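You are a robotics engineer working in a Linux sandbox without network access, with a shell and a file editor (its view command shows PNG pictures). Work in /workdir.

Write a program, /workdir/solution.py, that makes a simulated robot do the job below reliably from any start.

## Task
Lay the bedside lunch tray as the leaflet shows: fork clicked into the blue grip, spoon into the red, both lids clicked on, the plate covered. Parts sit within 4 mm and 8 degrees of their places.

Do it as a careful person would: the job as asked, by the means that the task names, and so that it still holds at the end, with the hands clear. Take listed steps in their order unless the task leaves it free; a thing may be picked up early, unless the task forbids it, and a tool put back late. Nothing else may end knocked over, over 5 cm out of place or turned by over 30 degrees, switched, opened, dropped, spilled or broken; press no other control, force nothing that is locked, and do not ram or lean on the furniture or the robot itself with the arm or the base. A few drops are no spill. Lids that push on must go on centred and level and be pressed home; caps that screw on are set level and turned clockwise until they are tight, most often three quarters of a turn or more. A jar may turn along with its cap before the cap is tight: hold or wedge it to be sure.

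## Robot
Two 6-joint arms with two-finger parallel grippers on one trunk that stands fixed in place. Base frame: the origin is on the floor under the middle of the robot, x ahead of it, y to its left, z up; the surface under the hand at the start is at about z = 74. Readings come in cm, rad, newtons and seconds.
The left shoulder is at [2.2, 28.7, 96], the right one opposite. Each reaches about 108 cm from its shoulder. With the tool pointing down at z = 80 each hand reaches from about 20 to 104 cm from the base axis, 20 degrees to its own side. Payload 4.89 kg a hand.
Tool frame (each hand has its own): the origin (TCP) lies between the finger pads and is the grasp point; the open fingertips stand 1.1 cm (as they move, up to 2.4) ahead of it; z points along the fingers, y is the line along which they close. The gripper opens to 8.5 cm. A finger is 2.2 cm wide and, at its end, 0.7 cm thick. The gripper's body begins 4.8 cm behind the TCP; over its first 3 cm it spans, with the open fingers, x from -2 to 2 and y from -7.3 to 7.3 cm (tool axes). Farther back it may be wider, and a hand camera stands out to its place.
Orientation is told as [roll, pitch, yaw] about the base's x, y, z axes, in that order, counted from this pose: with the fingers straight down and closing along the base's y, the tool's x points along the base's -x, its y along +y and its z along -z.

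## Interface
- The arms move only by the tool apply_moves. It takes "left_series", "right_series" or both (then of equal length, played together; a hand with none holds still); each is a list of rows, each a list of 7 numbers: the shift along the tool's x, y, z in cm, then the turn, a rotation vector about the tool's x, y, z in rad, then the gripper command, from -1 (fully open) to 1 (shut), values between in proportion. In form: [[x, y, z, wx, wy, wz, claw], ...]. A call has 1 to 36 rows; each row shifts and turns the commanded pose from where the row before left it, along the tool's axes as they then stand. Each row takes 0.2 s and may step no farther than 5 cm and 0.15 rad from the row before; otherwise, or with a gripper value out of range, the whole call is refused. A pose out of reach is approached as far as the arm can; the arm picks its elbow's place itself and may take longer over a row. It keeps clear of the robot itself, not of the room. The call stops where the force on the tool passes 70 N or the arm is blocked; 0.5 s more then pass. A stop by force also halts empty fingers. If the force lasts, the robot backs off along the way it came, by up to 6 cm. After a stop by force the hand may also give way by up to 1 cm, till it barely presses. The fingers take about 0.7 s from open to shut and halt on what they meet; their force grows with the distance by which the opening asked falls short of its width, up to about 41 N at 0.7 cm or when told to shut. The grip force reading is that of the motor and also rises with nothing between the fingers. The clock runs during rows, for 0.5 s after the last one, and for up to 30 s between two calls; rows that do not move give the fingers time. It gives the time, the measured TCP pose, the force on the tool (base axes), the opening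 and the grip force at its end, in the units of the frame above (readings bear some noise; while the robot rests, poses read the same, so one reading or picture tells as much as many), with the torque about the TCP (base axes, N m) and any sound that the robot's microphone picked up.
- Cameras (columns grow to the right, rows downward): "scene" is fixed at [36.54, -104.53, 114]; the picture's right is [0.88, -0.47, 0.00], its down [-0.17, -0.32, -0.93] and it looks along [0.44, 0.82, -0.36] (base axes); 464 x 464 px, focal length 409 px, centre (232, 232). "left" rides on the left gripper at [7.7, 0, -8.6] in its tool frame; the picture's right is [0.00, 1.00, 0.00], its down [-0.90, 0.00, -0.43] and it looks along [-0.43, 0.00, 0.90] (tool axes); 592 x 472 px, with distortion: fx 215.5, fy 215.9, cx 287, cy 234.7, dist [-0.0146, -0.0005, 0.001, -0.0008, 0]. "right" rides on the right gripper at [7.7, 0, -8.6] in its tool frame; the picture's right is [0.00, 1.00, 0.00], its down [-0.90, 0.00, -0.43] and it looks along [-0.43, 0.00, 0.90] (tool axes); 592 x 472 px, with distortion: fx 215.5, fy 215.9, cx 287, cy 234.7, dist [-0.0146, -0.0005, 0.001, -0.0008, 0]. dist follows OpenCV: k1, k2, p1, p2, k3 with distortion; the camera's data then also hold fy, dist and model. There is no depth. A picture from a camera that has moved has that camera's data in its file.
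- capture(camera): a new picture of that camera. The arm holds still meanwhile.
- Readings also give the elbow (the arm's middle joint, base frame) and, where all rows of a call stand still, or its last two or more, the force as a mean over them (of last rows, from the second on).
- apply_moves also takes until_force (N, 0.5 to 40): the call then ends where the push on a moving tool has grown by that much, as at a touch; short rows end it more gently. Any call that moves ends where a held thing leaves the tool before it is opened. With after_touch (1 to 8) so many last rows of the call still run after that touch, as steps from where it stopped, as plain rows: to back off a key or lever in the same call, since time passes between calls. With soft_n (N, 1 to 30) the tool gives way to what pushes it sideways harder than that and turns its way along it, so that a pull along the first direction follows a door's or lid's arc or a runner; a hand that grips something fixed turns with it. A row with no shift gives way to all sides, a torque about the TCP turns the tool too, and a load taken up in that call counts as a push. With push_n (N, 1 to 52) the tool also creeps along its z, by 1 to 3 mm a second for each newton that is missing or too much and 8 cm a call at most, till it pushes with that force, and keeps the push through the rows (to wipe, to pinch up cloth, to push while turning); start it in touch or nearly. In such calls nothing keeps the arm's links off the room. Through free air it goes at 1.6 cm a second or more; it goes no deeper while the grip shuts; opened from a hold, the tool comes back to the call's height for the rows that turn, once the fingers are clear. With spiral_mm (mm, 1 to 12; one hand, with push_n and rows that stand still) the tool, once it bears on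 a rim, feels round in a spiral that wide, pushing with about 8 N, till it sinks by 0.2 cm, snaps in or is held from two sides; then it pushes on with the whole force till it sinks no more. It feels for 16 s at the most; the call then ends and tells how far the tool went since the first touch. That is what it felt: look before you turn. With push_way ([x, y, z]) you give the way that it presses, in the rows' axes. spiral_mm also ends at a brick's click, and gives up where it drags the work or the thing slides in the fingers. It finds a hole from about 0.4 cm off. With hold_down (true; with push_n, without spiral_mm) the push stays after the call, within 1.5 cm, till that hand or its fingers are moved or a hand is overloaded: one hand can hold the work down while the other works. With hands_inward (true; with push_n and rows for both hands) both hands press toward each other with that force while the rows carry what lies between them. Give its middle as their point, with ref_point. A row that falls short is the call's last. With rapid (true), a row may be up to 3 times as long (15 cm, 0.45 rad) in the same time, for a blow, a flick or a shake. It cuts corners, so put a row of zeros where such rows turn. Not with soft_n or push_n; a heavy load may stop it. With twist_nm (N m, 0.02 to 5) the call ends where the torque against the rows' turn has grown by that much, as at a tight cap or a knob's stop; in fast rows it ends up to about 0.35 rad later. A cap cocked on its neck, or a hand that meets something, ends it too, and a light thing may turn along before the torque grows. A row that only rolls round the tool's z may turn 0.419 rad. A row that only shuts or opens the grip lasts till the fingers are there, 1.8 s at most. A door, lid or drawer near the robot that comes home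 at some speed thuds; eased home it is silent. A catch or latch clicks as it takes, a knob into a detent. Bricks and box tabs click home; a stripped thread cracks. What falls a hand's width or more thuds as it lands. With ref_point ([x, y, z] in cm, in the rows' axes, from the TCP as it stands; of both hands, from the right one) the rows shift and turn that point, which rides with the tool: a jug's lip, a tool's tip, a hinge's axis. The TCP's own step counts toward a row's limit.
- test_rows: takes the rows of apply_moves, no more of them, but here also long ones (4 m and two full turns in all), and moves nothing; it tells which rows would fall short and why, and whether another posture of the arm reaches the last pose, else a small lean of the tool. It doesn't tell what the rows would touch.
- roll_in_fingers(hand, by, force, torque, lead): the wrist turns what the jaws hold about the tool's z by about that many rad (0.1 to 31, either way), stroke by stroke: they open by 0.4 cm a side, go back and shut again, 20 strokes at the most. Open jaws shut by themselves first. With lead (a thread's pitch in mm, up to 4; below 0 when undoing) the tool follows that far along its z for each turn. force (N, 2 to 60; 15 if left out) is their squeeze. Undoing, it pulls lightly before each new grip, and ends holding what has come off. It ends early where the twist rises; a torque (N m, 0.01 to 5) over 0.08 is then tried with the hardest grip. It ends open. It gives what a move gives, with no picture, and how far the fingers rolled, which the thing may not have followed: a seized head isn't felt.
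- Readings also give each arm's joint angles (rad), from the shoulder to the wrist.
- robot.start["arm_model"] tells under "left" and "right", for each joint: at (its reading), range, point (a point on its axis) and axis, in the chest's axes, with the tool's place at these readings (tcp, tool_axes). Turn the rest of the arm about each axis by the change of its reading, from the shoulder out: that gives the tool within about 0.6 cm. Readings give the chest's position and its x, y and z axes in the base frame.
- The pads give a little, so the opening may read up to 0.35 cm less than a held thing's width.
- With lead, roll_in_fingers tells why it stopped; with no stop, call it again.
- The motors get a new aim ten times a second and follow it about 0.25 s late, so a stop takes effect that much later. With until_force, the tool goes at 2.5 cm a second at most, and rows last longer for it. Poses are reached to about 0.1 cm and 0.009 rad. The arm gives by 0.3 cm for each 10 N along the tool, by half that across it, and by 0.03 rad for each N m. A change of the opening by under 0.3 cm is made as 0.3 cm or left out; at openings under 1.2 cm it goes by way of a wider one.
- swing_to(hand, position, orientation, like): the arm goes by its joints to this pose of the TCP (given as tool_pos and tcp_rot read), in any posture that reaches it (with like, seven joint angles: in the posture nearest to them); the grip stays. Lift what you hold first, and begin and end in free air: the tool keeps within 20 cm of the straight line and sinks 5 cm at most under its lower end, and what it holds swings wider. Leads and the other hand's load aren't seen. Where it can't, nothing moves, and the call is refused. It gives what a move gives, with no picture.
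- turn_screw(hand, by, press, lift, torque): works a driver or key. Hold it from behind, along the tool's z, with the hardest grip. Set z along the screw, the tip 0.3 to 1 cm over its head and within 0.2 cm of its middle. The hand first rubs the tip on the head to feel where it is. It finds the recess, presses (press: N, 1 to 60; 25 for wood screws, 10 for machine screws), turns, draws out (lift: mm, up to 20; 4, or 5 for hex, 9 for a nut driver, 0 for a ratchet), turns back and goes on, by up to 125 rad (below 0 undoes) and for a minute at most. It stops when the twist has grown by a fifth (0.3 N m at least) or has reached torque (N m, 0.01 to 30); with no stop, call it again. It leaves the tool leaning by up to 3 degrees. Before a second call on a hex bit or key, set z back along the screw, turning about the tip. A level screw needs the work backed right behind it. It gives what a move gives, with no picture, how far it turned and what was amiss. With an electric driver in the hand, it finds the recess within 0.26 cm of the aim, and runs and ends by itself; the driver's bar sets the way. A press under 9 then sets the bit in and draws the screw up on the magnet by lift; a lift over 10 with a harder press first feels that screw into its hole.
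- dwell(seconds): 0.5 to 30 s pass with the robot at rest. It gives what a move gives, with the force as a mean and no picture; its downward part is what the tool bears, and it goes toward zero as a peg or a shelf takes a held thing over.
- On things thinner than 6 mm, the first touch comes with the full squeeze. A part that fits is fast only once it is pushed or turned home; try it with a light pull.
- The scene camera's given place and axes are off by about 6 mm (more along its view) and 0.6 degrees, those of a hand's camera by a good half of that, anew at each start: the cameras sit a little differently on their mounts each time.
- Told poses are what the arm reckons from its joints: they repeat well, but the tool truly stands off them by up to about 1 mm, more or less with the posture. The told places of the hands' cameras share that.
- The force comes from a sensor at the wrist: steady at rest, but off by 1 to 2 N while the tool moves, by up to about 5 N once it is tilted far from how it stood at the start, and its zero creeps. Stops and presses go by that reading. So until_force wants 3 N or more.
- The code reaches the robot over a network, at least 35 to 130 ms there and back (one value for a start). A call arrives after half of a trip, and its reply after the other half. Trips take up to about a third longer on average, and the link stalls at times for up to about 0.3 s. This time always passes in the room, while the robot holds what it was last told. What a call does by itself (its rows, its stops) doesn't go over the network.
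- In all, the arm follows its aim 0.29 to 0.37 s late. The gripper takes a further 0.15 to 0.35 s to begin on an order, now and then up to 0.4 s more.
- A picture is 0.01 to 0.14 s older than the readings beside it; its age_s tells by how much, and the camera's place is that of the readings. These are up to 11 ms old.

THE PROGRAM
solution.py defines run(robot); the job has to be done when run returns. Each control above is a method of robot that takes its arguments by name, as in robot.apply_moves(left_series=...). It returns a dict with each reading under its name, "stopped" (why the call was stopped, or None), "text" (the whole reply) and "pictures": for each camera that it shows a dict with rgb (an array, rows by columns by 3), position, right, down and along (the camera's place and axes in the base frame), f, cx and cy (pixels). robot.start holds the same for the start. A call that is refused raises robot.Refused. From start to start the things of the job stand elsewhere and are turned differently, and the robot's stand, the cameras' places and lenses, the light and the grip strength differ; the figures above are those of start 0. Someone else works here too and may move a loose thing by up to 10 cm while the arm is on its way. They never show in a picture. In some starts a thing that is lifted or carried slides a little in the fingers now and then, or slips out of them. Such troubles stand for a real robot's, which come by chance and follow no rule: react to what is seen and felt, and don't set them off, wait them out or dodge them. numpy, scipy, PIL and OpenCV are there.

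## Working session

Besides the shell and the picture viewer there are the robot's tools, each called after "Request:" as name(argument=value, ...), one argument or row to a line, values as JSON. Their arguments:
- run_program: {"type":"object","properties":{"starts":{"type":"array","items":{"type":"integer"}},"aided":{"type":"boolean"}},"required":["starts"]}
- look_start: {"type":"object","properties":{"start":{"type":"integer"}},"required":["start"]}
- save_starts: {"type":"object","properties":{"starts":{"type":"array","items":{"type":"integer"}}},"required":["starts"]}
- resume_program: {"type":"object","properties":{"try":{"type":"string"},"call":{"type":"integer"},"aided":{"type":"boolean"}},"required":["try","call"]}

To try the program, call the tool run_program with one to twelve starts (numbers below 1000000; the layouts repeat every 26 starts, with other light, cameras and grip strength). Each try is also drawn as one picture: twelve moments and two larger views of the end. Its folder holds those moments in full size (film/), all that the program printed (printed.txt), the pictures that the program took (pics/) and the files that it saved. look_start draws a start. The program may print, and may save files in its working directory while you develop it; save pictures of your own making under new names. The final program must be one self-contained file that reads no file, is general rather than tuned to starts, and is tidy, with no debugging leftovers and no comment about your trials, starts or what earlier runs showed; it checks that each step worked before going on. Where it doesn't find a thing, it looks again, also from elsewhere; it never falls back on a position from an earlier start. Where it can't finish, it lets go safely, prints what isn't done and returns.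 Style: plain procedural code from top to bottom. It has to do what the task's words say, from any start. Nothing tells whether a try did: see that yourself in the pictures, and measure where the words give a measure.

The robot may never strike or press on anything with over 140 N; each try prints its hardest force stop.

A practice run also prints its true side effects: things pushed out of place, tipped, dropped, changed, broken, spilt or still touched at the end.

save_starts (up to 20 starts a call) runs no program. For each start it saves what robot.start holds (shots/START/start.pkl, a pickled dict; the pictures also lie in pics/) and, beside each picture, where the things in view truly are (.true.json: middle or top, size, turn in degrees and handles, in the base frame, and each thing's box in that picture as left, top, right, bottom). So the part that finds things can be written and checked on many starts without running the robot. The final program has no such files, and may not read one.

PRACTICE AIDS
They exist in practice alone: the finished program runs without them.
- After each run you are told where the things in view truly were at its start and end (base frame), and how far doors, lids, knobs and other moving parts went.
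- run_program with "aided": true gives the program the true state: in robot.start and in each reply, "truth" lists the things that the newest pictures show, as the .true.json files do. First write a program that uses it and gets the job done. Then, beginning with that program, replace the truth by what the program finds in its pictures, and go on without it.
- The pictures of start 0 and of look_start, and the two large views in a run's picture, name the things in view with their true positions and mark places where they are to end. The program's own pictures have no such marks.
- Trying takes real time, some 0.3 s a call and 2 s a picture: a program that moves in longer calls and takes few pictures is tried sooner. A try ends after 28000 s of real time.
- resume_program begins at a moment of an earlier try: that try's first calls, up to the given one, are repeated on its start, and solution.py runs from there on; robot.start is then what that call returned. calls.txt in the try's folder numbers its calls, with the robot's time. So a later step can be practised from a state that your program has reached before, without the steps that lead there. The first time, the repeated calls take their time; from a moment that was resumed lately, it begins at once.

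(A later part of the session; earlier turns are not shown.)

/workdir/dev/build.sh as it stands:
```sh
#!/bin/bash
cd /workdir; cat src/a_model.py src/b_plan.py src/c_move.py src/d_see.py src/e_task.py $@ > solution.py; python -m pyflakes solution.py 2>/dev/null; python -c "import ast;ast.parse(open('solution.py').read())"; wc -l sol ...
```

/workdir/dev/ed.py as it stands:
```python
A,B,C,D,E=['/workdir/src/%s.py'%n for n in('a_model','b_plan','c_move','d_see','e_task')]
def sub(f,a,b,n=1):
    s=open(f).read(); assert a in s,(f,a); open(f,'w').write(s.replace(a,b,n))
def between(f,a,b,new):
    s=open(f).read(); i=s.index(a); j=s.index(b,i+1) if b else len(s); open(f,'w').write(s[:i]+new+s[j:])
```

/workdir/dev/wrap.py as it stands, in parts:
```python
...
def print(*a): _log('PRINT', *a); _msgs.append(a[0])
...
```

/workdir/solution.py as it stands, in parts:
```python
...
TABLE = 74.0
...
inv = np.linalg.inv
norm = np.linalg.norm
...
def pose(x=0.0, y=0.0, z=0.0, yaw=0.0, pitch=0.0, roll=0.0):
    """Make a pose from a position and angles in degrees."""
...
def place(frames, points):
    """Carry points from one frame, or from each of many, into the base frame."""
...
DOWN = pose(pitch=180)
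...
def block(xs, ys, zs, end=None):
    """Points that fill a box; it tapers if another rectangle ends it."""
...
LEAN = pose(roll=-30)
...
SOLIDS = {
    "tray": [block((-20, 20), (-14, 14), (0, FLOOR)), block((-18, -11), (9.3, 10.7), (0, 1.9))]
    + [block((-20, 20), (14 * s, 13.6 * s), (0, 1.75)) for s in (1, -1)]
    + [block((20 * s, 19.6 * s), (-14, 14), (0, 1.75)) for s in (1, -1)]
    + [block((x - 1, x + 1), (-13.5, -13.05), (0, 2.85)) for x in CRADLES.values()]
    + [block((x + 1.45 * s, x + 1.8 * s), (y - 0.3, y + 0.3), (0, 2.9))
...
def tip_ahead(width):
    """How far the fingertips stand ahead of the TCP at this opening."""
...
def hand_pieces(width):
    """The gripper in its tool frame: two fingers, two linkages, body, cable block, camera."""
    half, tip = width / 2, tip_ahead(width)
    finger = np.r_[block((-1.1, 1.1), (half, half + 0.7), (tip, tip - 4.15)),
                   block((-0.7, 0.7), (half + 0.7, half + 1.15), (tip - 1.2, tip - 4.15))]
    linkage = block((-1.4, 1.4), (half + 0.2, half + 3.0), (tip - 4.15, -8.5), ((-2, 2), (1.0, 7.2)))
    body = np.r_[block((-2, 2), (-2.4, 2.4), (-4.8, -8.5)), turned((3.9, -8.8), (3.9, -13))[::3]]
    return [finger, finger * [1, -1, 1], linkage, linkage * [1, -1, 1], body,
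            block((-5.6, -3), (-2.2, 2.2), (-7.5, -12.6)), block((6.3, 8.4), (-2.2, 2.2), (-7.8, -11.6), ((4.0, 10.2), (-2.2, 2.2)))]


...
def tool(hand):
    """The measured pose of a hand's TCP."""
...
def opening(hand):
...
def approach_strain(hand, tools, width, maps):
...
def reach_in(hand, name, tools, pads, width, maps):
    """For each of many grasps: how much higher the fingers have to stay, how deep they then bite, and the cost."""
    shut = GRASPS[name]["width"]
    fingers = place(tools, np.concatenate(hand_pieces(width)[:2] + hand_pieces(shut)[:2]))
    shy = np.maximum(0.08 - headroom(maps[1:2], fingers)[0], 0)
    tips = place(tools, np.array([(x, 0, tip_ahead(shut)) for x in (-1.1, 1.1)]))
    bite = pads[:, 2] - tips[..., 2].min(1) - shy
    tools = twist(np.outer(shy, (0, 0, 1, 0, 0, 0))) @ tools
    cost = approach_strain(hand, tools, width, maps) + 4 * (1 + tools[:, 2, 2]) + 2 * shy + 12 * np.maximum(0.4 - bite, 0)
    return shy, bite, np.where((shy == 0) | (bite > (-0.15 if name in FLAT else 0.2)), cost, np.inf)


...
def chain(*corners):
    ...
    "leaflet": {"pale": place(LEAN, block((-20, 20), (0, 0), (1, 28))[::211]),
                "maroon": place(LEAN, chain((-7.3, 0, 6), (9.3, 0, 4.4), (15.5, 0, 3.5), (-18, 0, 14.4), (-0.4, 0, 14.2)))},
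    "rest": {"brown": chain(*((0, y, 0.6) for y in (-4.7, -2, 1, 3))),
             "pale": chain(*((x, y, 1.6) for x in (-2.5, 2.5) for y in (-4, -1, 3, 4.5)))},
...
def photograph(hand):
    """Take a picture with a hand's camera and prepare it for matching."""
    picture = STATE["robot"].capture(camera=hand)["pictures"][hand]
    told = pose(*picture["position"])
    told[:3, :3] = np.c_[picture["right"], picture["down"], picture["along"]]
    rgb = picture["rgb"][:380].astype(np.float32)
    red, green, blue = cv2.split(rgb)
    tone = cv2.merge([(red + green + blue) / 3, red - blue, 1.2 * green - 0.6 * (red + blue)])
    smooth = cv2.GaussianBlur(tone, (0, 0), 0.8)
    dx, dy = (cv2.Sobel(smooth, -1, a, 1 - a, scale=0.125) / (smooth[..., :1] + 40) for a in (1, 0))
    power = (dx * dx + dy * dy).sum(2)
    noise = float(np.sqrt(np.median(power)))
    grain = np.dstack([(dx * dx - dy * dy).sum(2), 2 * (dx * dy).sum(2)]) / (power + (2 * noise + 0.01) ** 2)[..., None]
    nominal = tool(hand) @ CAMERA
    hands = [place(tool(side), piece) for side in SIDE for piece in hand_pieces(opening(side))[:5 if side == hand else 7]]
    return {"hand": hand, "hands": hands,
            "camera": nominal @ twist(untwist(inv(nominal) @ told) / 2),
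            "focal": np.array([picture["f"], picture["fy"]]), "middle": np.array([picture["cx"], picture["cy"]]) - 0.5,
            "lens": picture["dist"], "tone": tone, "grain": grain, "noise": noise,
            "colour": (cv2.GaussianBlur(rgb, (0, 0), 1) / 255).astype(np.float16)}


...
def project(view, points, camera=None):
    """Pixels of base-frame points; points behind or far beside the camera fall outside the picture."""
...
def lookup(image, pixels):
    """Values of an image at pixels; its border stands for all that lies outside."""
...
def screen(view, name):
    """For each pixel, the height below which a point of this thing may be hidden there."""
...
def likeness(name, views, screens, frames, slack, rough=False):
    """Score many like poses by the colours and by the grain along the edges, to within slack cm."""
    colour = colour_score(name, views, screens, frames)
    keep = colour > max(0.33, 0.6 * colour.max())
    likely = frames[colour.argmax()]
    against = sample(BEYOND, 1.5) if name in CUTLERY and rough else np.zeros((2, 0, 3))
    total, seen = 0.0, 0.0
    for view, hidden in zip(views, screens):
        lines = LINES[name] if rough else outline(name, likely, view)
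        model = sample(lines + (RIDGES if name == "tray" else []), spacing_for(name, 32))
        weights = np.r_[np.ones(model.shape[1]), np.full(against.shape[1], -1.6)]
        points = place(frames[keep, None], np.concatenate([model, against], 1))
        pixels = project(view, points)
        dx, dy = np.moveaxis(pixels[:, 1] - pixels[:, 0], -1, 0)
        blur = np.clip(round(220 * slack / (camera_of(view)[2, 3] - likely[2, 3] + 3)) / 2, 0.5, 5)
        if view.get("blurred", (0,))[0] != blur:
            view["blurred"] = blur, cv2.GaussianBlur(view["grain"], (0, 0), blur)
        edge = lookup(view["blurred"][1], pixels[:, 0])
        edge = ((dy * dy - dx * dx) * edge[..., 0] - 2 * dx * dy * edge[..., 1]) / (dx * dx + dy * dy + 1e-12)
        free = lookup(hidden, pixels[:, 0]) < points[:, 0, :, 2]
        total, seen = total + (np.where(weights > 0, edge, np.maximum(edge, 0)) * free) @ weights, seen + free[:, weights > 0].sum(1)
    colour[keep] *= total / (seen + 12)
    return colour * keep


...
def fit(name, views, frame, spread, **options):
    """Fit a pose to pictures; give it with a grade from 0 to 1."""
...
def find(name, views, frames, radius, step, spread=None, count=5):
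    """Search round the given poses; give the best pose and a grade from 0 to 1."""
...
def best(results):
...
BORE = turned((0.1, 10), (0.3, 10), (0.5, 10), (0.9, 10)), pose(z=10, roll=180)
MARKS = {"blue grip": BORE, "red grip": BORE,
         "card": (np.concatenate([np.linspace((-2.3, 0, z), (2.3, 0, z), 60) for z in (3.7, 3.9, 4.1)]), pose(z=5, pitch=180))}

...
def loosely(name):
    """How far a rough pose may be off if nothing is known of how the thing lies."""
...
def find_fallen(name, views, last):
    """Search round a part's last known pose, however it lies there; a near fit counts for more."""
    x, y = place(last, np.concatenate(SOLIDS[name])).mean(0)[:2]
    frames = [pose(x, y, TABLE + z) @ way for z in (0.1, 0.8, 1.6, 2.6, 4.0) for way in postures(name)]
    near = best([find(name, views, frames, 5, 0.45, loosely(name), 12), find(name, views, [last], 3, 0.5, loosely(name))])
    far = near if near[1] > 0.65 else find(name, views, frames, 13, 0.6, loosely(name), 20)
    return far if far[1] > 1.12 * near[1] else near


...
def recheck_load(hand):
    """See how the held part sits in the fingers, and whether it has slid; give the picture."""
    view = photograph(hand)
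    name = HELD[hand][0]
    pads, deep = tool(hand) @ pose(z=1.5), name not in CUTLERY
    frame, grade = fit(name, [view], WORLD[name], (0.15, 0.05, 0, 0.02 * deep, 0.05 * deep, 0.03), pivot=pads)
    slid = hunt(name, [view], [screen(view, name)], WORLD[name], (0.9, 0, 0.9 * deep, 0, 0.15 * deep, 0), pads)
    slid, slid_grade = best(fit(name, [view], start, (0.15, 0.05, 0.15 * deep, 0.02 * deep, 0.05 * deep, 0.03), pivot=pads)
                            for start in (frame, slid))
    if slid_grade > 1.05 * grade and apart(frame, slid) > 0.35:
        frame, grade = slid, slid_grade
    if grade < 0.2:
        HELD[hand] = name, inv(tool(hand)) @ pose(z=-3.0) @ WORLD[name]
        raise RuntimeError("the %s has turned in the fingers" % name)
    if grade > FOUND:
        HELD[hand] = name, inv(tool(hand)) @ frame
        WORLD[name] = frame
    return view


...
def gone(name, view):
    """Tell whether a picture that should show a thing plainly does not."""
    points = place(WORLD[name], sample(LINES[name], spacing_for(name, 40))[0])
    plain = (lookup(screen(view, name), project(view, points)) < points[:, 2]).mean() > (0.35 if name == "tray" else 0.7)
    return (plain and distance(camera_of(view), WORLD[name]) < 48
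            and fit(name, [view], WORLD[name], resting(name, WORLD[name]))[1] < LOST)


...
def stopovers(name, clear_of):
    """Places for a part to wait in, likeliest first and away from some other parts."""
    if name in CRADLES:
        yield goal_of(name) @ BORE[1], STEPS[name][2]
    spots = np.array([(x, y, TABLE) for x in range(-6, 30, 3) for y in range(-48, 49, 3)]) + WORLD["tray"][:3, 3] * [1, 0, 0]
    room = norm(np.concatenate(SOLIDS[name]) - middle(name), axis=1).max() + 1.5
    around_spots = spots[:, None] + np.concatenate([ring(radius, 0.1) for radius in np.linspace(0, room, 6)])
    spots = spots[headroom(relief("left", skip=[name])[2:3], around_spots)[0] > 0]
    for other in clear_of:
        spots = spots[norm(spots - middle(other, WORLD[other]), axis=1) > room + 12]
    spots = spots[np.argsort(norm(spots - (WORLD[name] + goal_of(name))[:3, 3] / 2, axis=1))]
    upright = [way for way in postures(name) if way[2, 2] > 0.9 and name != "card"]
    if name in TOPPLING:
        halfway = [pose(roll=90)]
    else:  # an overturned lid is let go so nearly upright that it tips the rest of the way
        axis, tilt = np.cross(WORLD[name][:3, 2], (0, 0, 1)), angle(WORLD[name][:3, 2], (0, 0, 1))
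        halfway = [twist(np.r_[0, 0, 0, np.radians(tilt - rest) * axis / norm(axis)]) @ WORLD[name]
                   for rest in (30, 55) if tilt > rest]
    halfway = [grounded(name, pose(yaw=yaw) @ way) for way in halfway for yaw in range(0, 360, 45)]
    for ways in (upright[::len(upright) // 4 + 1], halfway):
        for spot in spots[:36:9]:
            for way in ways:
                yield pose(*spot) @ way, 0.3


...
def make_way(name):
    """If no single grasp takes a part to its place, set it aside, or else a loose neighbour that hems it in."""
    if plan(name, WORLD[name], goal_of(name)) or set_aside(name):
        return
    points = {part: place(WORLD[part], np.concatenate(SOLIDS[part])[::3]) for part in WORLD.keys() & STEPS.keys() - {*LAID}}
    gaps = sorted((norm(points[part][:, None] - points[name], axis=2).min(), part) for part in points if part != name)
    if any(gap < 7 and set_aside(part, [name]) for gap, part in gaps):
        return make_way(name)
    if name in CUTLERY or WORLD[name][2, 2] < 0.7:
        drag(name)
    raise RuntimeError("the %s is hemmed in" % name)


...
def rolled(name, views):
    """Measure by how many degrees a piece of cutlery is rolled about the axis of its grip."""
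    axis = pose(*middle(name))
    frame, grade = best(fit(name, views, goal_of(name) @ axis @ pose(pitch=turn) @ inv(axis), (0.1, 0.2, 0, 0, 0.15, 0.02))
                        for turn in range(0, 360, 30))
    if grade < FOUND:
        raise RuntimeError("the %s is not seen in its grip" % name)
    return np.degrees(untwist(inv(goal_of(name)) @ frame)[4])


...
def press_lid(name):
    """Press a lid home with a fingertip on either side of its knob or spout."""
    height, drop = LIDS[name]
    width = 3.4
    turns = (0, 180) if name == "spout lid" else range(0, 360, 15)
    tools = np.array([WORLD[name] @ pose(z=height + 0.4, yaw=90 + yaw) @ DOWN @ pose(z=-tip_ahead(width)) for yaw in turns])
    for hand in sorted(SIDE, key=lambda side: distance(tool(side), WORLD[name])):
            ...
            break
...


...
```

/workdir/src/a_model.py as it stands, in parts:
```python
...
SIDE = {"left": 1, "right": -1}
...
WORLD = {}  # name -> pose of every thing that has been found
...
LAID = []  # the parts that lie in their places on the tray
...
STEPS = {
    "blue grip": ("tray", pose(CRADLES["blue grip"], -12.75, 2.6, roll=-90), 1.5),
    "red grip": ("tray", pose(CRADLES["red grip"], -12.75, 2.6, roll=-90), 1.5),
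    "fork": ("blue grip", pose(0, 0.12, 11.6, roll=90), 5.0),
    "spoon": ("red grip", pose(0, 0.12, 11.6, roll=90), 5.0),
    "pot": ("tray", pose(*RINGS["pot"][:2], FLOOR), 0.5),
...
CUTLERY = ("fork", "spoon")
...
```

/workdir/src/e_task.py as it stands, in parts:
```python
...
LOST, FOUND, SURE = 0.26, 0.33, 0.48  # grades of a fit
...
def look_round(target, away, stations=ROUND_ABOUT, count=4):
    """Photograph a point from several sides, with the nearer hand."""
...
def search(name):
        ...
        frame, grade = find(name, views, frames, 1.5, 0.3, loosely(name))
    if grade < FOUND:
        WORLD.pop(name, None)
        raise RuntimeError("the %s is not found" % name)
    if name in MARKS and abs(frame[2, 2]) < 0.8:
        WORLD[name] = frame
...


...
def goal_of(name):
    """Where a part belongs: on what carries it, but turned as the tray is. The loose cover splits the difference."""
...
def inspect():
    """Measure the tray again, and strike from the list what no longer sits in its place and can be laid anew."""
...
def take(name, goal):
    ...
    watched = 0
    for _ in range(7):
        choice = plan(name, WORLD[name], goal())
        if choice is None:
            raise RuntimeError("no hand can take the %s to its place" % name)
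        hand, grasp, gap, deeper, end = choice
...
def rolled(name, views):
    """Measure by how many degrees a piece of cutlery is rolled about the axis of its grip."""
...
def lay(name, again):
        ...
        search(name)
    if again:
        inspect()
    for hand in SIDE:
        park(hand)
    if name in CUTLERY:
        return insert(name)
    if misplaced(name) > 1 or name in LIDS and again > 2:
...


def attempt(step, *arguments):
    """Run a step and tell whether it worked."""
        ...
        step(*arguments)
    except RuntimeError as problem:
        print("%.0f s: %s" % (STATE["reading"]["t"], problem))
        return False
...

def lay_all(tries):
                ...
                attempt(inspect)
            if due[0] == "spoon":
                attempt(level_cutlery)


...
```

```bash
cd /workdir; awk -v a=545 -v b=680 '{t=$1+0; if(t>=a&&t<=b)print}' runs/027_start148/log.txt | grep -E "= (search|recheck|take|plan)| g 2" | cut -c1-200; echo; awk -v a=387 -v b=420 '{t=$1+0; if(t>=a&&t<=b)print}' runs/027_start155/log.txt | grep -vE "= (find|fit)|photo" | cut -c1-200; cat dev/t_roll.py; grep -h "rolled" runs/027_start*/log.txt | awk '{print $1,$4,$6}' | tr '\n' ';'
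```

```text
 580.8    = search  -> None ERR plate [ 0.01 -0.04  0.02] tilt 0/0 yaw -82/-82.0 5s
 610.1      = plan (plate) -> (left, <4.05 7.01 3.59|150 0 180>, 2.40, 0.00 ..)  
 610.1      = plan (plate) -> (left, <4.05 7.01 3.59|150 0 180>, 2.40, 0.00 ..)  
 621.7      = recheck (plate) -> 0.12 ERR plate [ 0.04 -0.04  0.02] tilt 0/0 yaw -83/-82.0 
 625.8      = recheck (plate) -> 0.08 ERR plate [ 0.04 -0.05  0.02] tilt 0/0 yaw -82/-82.0 
 632.1      .309 l 2  [78.23 29.36 77.64] F [ 0.6 -0.4  0.6] w 0.47 g 29.3   
 634.0    = take  -> (left, <65.67 10.74 74.70|-91 0 0>)  
 634.0    .310 l 4  [78.29 29.35 80.1 ] F [ 0.9  0.2 -3.4] w 0.47 g 29.0   
 635.6    = recheck_load (left) -> v311 ERR plate [0.01 0.04 0.02] tilt 1/1 yaw -83/-82.0 
 635.6      .312 l 15  [72.73  6.55 80.34] F [ 0.   0.3 -3.2] w 0.47 g 28.5   
 639.9      = recheck_load (left) -> v313 ERR plate [-0.   -0.03  0.03] tilt 1/1 yaw -91/-90.0 
 639.9      .314 l 2  [72.66  6.62 79.35] F [ 0.6  0.3 -3.2] w 0.47 g 29.2   
 641.4      .315 l 2  [72.75  6.66 79.24] F [ 0.3  0.3 -2.9] w 0.47 g 28.5   
 642.6      .316 l 2  [72.65  6.62 79.33] F [ 0.1 -0.5 -3.7] w 0.47 g 29.2   
 643.8      .317 l 9 until=3 [72.69  6.66 78.33] F [-0.1  0.6 -1.8] w 0.47 g 28.8  the force on the tool changed by as much as w 
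 652.3    = recheck (plate) -> 0.06 ERR plate [ 0.   -0.03 -0.02] tilt 0/0 yaw -91/-90.0 
 657.5      = plan (cover) -> (left, <-0.00 -0.00 5.84|-100 0 -180>, 5.20, 0.00 ..)  
 657.5      = plan (cover) -> (left, <-0.00 -0.00 5.84|-100 0 -180>, 5.20, 0.00 ..)  
 667.7      = recheck (cover) -> 0.10 ERR cover [-0.01 -0.08 -0.1 ] tilt 0/0 yaw 0/145.0 
 669.3      = recheck (cover) -> 0.02 ERR cover [-0.02 -0.09 -0.1 ] tilt 0/0 yaw 0/145.0 
 677.2    = take  -> (left, <65.68 10.75 77.10|-1 0 0>)  
 678.8    = recheck_load (left) -> v336 ERR cover [-0.05 -0.15 -0.05] tilt 1/0 yaw 1/145.0 

 387.0    = rolled (fork) -> 6.82  
 387.0    = rolled (spoon) -> -6.08  
 387.0    .182 r 15  [ 45.93 -49.93 102.88] F [ 0.5  0.  -0.5] w 8.53 g 0.1   
 392.3    > roll_grip (fork, -6.82)
 392.3      .183 l 2  [ 46.03  49.96 102.93] F [ 0.3 -0.1  0.8] w 3.4 g 0.2   
 394.2      .184 l 18  [ 61.41 -11.73  85.7 ] F [0.1 0.6 0.4] w 3.4 g 0.1   
 398.6      .185 l 4  [ 61.68 -11.66  80.8 ] F [-0.3  0.6  0.2] w 3.4 g 0.1   
 400.1      .186 l 2  [ 61.68 -11.67  80.8 ] F [0.1 0.7 0.2] w 3.4 g 0.1   
 401.3      .187 l 6 until=4 [ 61.64 -11.83  78.22] F [-0.1  0.6  0.4] w 3.4 g 0.1   
 403.2      .188 l 2  [ 61.7  -11.75  78.35] F [0.3 1.1 0.8] w 3.4 g 0.0   
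 404.4      .189 l 2  [ 61.65 -11.87  78.24] F [0.1 0.9 0.6] w 3.4 g 0.0   
 405.6      .190 l 2  [ 61.67 -11.87  78.34] F [0.5 0.6 0.3] w 3.4 g 0.1   
 406.7      .191 l 2  [ 61.67 -11.87  78.35] F [-0.1  0.7  0.4] w 2.76 g 31.8   
 408.7      .192 l 3  [ 61.68 -11.59  78.65] F [ 0.  -0.8 -0.5] w 2.76 g 31.9   
 410.0      .193 l 3 until=3 [ 61.69 -11.62  78.37] F [ 0.9  0.  -0.2] w 2.76 g 31.3  the force on the tool changed by as much as w 
 411.4      .194 l 2  [ 61.69 -11.62  78.37] F [ 0.9  0.2 -0.2] w 3.4 g 0.0   
 412.9      .195 l 2  [ 61.61 -11.71  78.25] F [0.  0.8 0.1] w 3.4 g 0.1   
 414.1      .196 l 5  [ 61.7  -11.67  85.81] F [-0.2  0.8  0.3] w 3.4 g 0.0   
 415.8      .197 l 18  [ 45.84  49.87 103.12] F [0.4 0.3 0.6] w 3.4 g 0.0   
from lib import *
for d in sorted(sum((glob.glob('../runs/'+a) for a in sys.argv[1:]),[])):
    A=[s for s in snaps(d) if 'inspect' in s['tag'] and 'spoon' in s['laid'] and 'fork' in s['laid']]
    out={n:[] for n in CUTLERY}
    for k in range(0,min(len(A)-3,16),4):
        S=A[k:k+4]; restore(S[-1]); V=[load_view(s) for s in S]
        for n in CUTLERY:
            f0=goal_of(n); f,g=fit(n,V,f0,(0.1,0.2,0.05,0.01,0.15,0.02))
            e=untwist(inv(f0)@f); out[n].append('%.0f(%.2f)'%(np.degrees(e[4]),g))
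    print(d[8:],out)
403.4 (fork) -3.05;403.4 (spoon) -1.77;372.0 (fork) 0.27;372.0 (spoon) -7.84;428.1 (fork) 0.56;428.1 (spoon) 3.01;372.0 (fork) 0.32;372.0 (spoon) -3.17;376.0 (fork) -1.23;376.0 (spoon) -2.39;391.0 (fork) 2.33;391.0 (spoon) 0.10;371.7 (fork) 1.19;371.7 (spoon) -4.35;423.7 (fork) 1.39;423.7 (spoon) -0.15;373.8 (fork) 2.16;373.8 (spoon) -1.07;387.0 (fork) 6.82;387.0 (spoon) -6.08;436.6 (fork) 6.27;436.6 (spoon) -6.02;480.6 (fork) 6.47;480.6 (spoon) -6.19;527.1 (fork) 5.05;527.1 (spoon) -6.38;574.5 (fork) 5.86;574.5 (spoon) 4.43;621.5 (fork) 0.62;621.5 (spoon) 4.42;669.4 (fork) 0.85;669.4 (spoon) -2.09;
```

```bash
cd /workdir; cp -r src tmp/src_v7; cd dev; cat > /tmp/e.py <<'EOF'
exec(open('ed.py').read())
sub(E, '''    if grade < FOUND:
        raise RuntimeError("the %s is not seen in its grip" % name)
''', '''    if grade < FOUND:
        raise RuntimeError("the %s is not seen in its grip" % name)
    WORLD[name] = frame
''')
sub(E, '''    for _ in range(7):
        views = look_round((goal_of("fork") + goal_of("spoon"))[:3, 3] / 2, 20)
        rolls = {name: rolled(name, views) for name in CUTLERY if name in LAID}
''', '''    names = [name for name in CUTLERY if name in LAID]
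    for _ in range(10):
        views = look_round(np.mean([goal_of(name)[:3, 3] for name in names], 0), 20)
        rolls = {name: rolled(name, views) for name in names}
''')
sub(E, '''    if again:
        inspect()
    for hand in SIDE:
''', '''    if again:
        inspect()
    if STEPS[name][0] not in LAID + ["tray"]:
        raise RuntimeError("the %s has left its place" % STEPS[name][0])
    for hand in SIDE:
''')
sub(E, '''    except RuntimeError as problem:
        print(''', '''    except (RuntimeError, ValueError, LookupError) as problem:
        print(''')
sub(E, '''            if due[0] == "spoon":
                attempt(level_cutlery)
''', '''            if due[0] == "spoon" and not attempt(level_cutlery):
                attempt(level_cutlery)
''')
EOF
python /tmp/e.py; cd ..; awk 'length>120{print FILENAME":"FNR": "length}' src/*.py
```

```text
src/a_model.py:227: 133
src/b_plan.py:198: 122
src/d_see.py:64: 124
src/d_see.py:98: 122
src/d_see.py:228: 133
src/e_task.py:17: 127
src/e_task.py:158: 122
src/e_task.py:216: 123
src/e_task.py:238: 121
src/e_task.py:403: 125
src/e_task.py:474: 124
src/e_task.py:556: 123
src/e_task.py:614: 124
```

```bash
cd /workdir/dev; cat > /tmp/e.py <<'EOF'
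exec(open('ed.py').read())
sub(A, '''            block((-5.6, -3), (-2.2, 2.2), (-7.5, -12.6)), block((6.3, 8.4), (-2.2, 2.2), (-7.8, -11.6), ((4.0, 10.2), (-2.2, 2.2)))]''',
'''            block((-5.6, -3), (-2.2, 2.2), (-7.5, -12.6)),
            block((6.3, 8.4), (-2.2, 2.2), (-7.8, -11.6), ((4.0, 10.2), (-2.2, 2.2)))]''')
sub(B, '''    cost = approach_strain(hand, tools, width, maps) + 4 * (1 + tools[:, 2, 2]) + 2 * shy + 12 * np.maximum(0.4 - bite, 0)
''', '''    cost = approach_strain(hand, tools, width, maps) + 4 * (1 + tools[:, 2, 2])
    cost += 2 * shy + 12 * np.maximum(0.4 - bite, 0)
''')
sub(D, '''                "maroon": place(LEAN, chain((-7.3, 0, 6), (9.3, 0, 4.4), (15.5, 0, 3.5), (-18, 0, 14.4), (-0.4, 0, 14.2)))},''',
'''                "maroon": place(LEAN, chain((-7.3, 0, 6), (9.3, 0, 4.4), (15.5, 0, 3.5),
                                            (-18, 0, 14.4), (-0.4, 0, 14.2)))},''')
sub(D, '''    hands = [place(tool(side), piece) for side in SIDE for piece in hand_pieces(opening(side))[:5 if side == hand else 7]]''',
'''    hands = [place(tool(side), piece)
             for side in SIDE for piece in hand_pieces(opening(side))[:5 if side == hand else 7]]''')
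sub(D, '''        total, seen = total + (np.where(weights > 0, edge, np.maximum(edge, 0)) * free) @ weights, seen + free[:, weights > 0].sum(1)''',
'''        total += (np.where(weights > 0, edge, np.maximum(edge, 0)) * free) @ weights
        seen += free[:, weights > 0].sum(1)''')
sub(E, '''MARKS = {"blue grip": BORE, "red grip": BORE,
         "card": (np.concatenate([np.linspace((-2.3, 0, z), (2.3, 0, z), 60) for z in (3.7, 3.9, 4.1)]), pose(z=5, pitch=180))}''',
'''TITLE = np.concatenate([np.linspace((-2.3, 0, z), (2.3, 0, z), 60) for z in (3.7, 3.9, 4.1)]), pose(z=5, pitch=180)
MARKS = {"blue grip": BORE, "red grip": BORE, "card": TITLE}''')
sub(E, '''    near = best([find(name, views, frames, 5, 0.45, loosely(name), 12), find(name, views, [last], 3, 0.5, loosely(name))])''',
'''    near = best([find(name, views, frames, 5, 0.45, loosely(name), 12),
                 find(name, views, [last], 3, 0.5, loosely(name))])''')
sub(E, '''    slid, slid_grade = best(fit(name, [view], start, (0.15, 0.05, 0.15 * deep, 0.02 * deep, 0.05 * deep, 0.03), pivot=pads)
                            for start in (frame, slid))''',
'''    spread = 0.15, 0.05, 0.15 * deep, 0.02 * deep, 0.05 * deep, 0.03
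    slid, slid_grade = best(fit(name, [view], start, spread, pivot=pads) for start in (frame, slid))''')
sub(E, '''    plain = (lookup(screen(view, name), project(view, points)) < points[:, 2]).mean() > (0.35 if name == "tray" else 0.7)
    return (plain and distance''', '''    shown = (lookup(screen(view, name), project(view, points)) < points[:, 2]).mean()
    return (shown > (0.35 if name == "tray" else 0.7) and distance''')
sub(E, '''    spots = np.array([(x, y, TABLE) for x in range(-6, 30, 3) for y in range(-48, 49, 3)]) + WORLD["tray"][:3, 3] * [1, 0, 0]''',
'''    spots = np.array([(WORLD["tray"][0, 3] + x, y, TABLE) for x in range(-6, 30, 3) for y in range(-48, 49, 3)])''')
sub(E, '''    points = {part: place(WORLD[part], np.concatenate(SOLIDS[part])[::3]) for part in WORLD.keys() & STEPS.keys() - {*LAID}}
    gaps = sorted((norm(points[part][:, None] - points[name], axis=2).min(), part) for part in points if part != name)''',
'''    loose = [part for part in STEPS if part in WORLD and part not in LAID]
    points = {part: place(WORLD[part], np.concatenate(SOLIDS[part])[::3]) for part in loose}
    gaps = sorted((norm(points[part][:, None] - points[name], axis=2).min(), part) for part in loose if part != name)''')
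sub(E, '''    frame, grade = best(fit(name, views, goal_of(name) @ axis @ pose(pitch=turn) @ inv(axis), (0.1, 0.2, 0, 0, 0.15, 0.02))
                        for turn in range(0, 360, 30))''',
'''    ways = [goal_of(name) @ axis @ pose(pitch=turn) @ inv(axis) for turn in range(0, 360, 30)]
    frame, grade = best(fit(name, views, way, (0.1, 0.2, 0, 0, 0.15, 0.02)) for way in ways)''')
sub(E, '''    tools = np.array([WORLD[name] @ pose(z=height + 0.4, yaw=90 + yaw) @ DOWN @ pose(z=-tip_ahead(width)) for yaw in turns])''',
'''    tools = np.array([WORLD[name] @ pose(z=height + 0.4, yaw=90 + yaw) for yaw in turns])
    tools = tools @ DOWN @ pose(z=-tip_ahead(width))''')
EOF
python /tmp/e.py; ./build.sh; cd ..; awk 'length>120{print FILENAME":"FNR": "length}' solution.py; python - <<'EOF'
import ast,re
s=open('/workdir/solution.py').read(); t=ast.parse(s)
names=[n.name for n in t.body if isinstance(n,ast.FunctionDef)]+[x.id for n in t.body if isinstance(n,ast.Assign) for tg in n.targets for x in ast.walk(tg) if isinstance(x,ast.Name)]
print([n for n in names if len(re.findall(r'\b'+n+r'\b',s))<2])
print([ (i+1,l) for i,l in enumerate(s.split('\n')) if l.startswith('# ---') ])
EOF
python -m pycodestyle --max-line-length=120 solution.py 2>&1 | head; grep -n -B3 "^# ---" solution.py | cut -c1-60
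```

```text
1670 solution.py
[]
[(25, '# ------------------------------------------------------------------- poses'), (74, '# ------------------------------------------------------------------ shapes'), (231, '# ---------------------------------------------------------------- planning'), (473, '# ------------------------------------------------------------------ motion'), (583, '# ------------------------------------------------------------------ vision'), (971, '# ----------------------------------------------------------------- looking'), (1267, '# ---------------------------------------------------------------- handling')]
python3.13: No module named pycodestyle
22-LAID = []  # the parts that lie in their places on the tr
23-
24-
25:# -------------------------------------------------------
--
71-DOWN = pose(pitch=180)
72-
73-
74:# -------------------------------------------------------
--
228-            block((6.3, 8.4), (-2.2, 2.2), (-7.8, -11.6)
229-
230-
231:# ------------------------------------------------------
--
470-            return hand, grasp, gap, deeper, end
471-    return None
472-
473:# ------------------------------------------------------
--
580-    return pose(*target, yaw, lean) @ DOWN @ pose(*-sigh
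581-
582-
583:# ------------------------------------------------------
--
968-    return max(results, key=lambda result: result[1])
969-
970-
971:# ------------------------------------------------------
--
1264-            LAID[:] = [part for part in LAID if part no
1265-
1266-
1267:# -----------------------------------------------------
```

```bash
cd /workdir; sed -i '1s/^$/\n/' src/c_move.py; dev/build.sh; grep -n -B3 "^# ---.*motion" solution.py; cd dev; timeout 500 python t_dry.py 2>&1 | tail -15 | cut -c1-200
```

```text
1671 solution.py
471-    return None
472-
473-
474:# ------------------------------------------------------------------ motion
```

```bash
cd /workdir/dev; cat t_dry.py | head -30; ps aux | grep python | head
```

```text
"""dry run with perfect sight: planning only"""
exec(open('lib.py').read())
import fake
from layouts import truth
note_=[]; cur={}
def survey():
    s=STATE['robot'].s; park('left'); park('right')
    fs=glob.glob(f'/workdir/runs/019_start{s}/snap_001_survey.pkl')
    W=tw.layout(fs[0].rsplit('/',1)[0])[0] if fs else tw.world_of(truth(s))
    if 'leaflet' not in W: W['leaflet']=pose(W['tray'][0,3]+31,W['tray'][1,3],74,-90)
    WORLD.update(W); cur['miss']=[n for n in STEPS if n not in W]
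photograph=lambda h:None; recheck=lambda n,v:0; recheck_load=lambda h:None; gone=lambda n,v:False; watch=lambda v,t:False; inspect=lambda:None
def search(n):
    if n not in WORLD: raise RuntimeError('unseen')
push_till_click=lambda *a:True; fit=lambda n,v,f,*a,**k:(f,1)
def level_cutlery():
    for n,a in (('fork',180),('spoon',-10)):
        for h in SIDE: park(h)
        roll_grip(n,a)
_jaws=jaws; _move=move; _follow=follow; _take=take
def take(name,goal):
    cur['name']=name; return _take(name,goal)
def jaws(h,w):
    n=cur.get('name'); fr=sys._getframe(1)
    if fr.f_code.co_name=='take' and w==GRASPS[n]['squeeze']: w=GRASPS[n]['width']
    _jaws(h,w)
def move(h,end,step=2.,**o):
    fn=sys._getframe(1).f_code.co_name
    if fn=='put' and o: end=pose(z=.7)@end
    r=_move(h,end,step,**o)
agent    10586  0.0  0.0   4320  2616 ?        S    12:17   0:00 grep python
```

```bash
cd /workdir/dev; tail -n +31 t_dry.py; timeout 550 python -u t_dry.py 0 2 14 2>&1 | tail -8 | cut -c1-200
```

```text
    return 'touch' if fn=='touch_down' and o else r
def follow(h,path,step=3.5,**o):
    if len(path)>2 and h in HELD:
        n,it=HELD[h]; z=place(path@it,np.concatenate(SOLIDS[n]))[...,2].min(1)-74; d=norm(np.diff(path[:,:3,3],axis=0),axis=1)
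        note_.append('%s%s %s%.0f/%.1f/%.0f'%(n[:2],n.split()[-1][0]*(' ' in n),h[0],d.sum(),(z[1:]@d)/d.sum(),z.max()))
    return _follow(h,path,step,**o)
fake.Fake.Refused=KeyError
if __name__=='__main__':
  for s in map(int,sys.argv[1:]):
    f=fake.Fake(s); f.r.update(left_grip_force=9,right_grip_force=9); f.start=f.r; note_.clear(); t=time.time(); msgs=[]; print0=print
    globals()['print']=lambda *a,**k:msgs.append(a[0].split(': ')[-1])
    run(f); del globals()['print']
    print(s,' '.join(note_),cur['miss'],set(msgs)-{'the tray is laid','unseen'},f.calls,f.rows,round(time.time()-t),flush=True)
0 blg r57/3.7/6 reg r56/5.0/7 fo r50/5.2/6 sp r45/4.8/6 po r46/5.1/7 cu l22/3.9/4 ca l18/3.7/4 pl r21/3.8/4 co l42/4.4/6 bo r36/3.8/5 bol r61/4.4/8 ho r17/3.6/4 be r39/4.1/8 spl r25/8.7/13 [] set() 27
2 blg l62/3.1/6 reg l52/3.1/6 fo r50/4.8/6 sp r54/5.2/7 po r49/3.8/5 cu r32/3.6/4 ca l47/3.7/4 pl l37/4.8/6 co l52/5.2/6 bo r37/4.2/6 bol r59/6.2/8 ho r50/6.6/8 be r57/6.3/8 spl r45/8.7/13 [] set() 27
14 blg l54/3.2/6 reg l60/3.0/6 fo r50/4.5/6 sp r54/4.9/6 po l38/3.9/5 cu r37/3.4/4 ca l43/3.7/4 pl l41/4.9/6 co l56/5.0/6 bo r61/5.0/6 bol r73/6.0/8 ho r64/5.1/10 be r68/5.8/8 spl r44/8.9/13 [] set() 
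```

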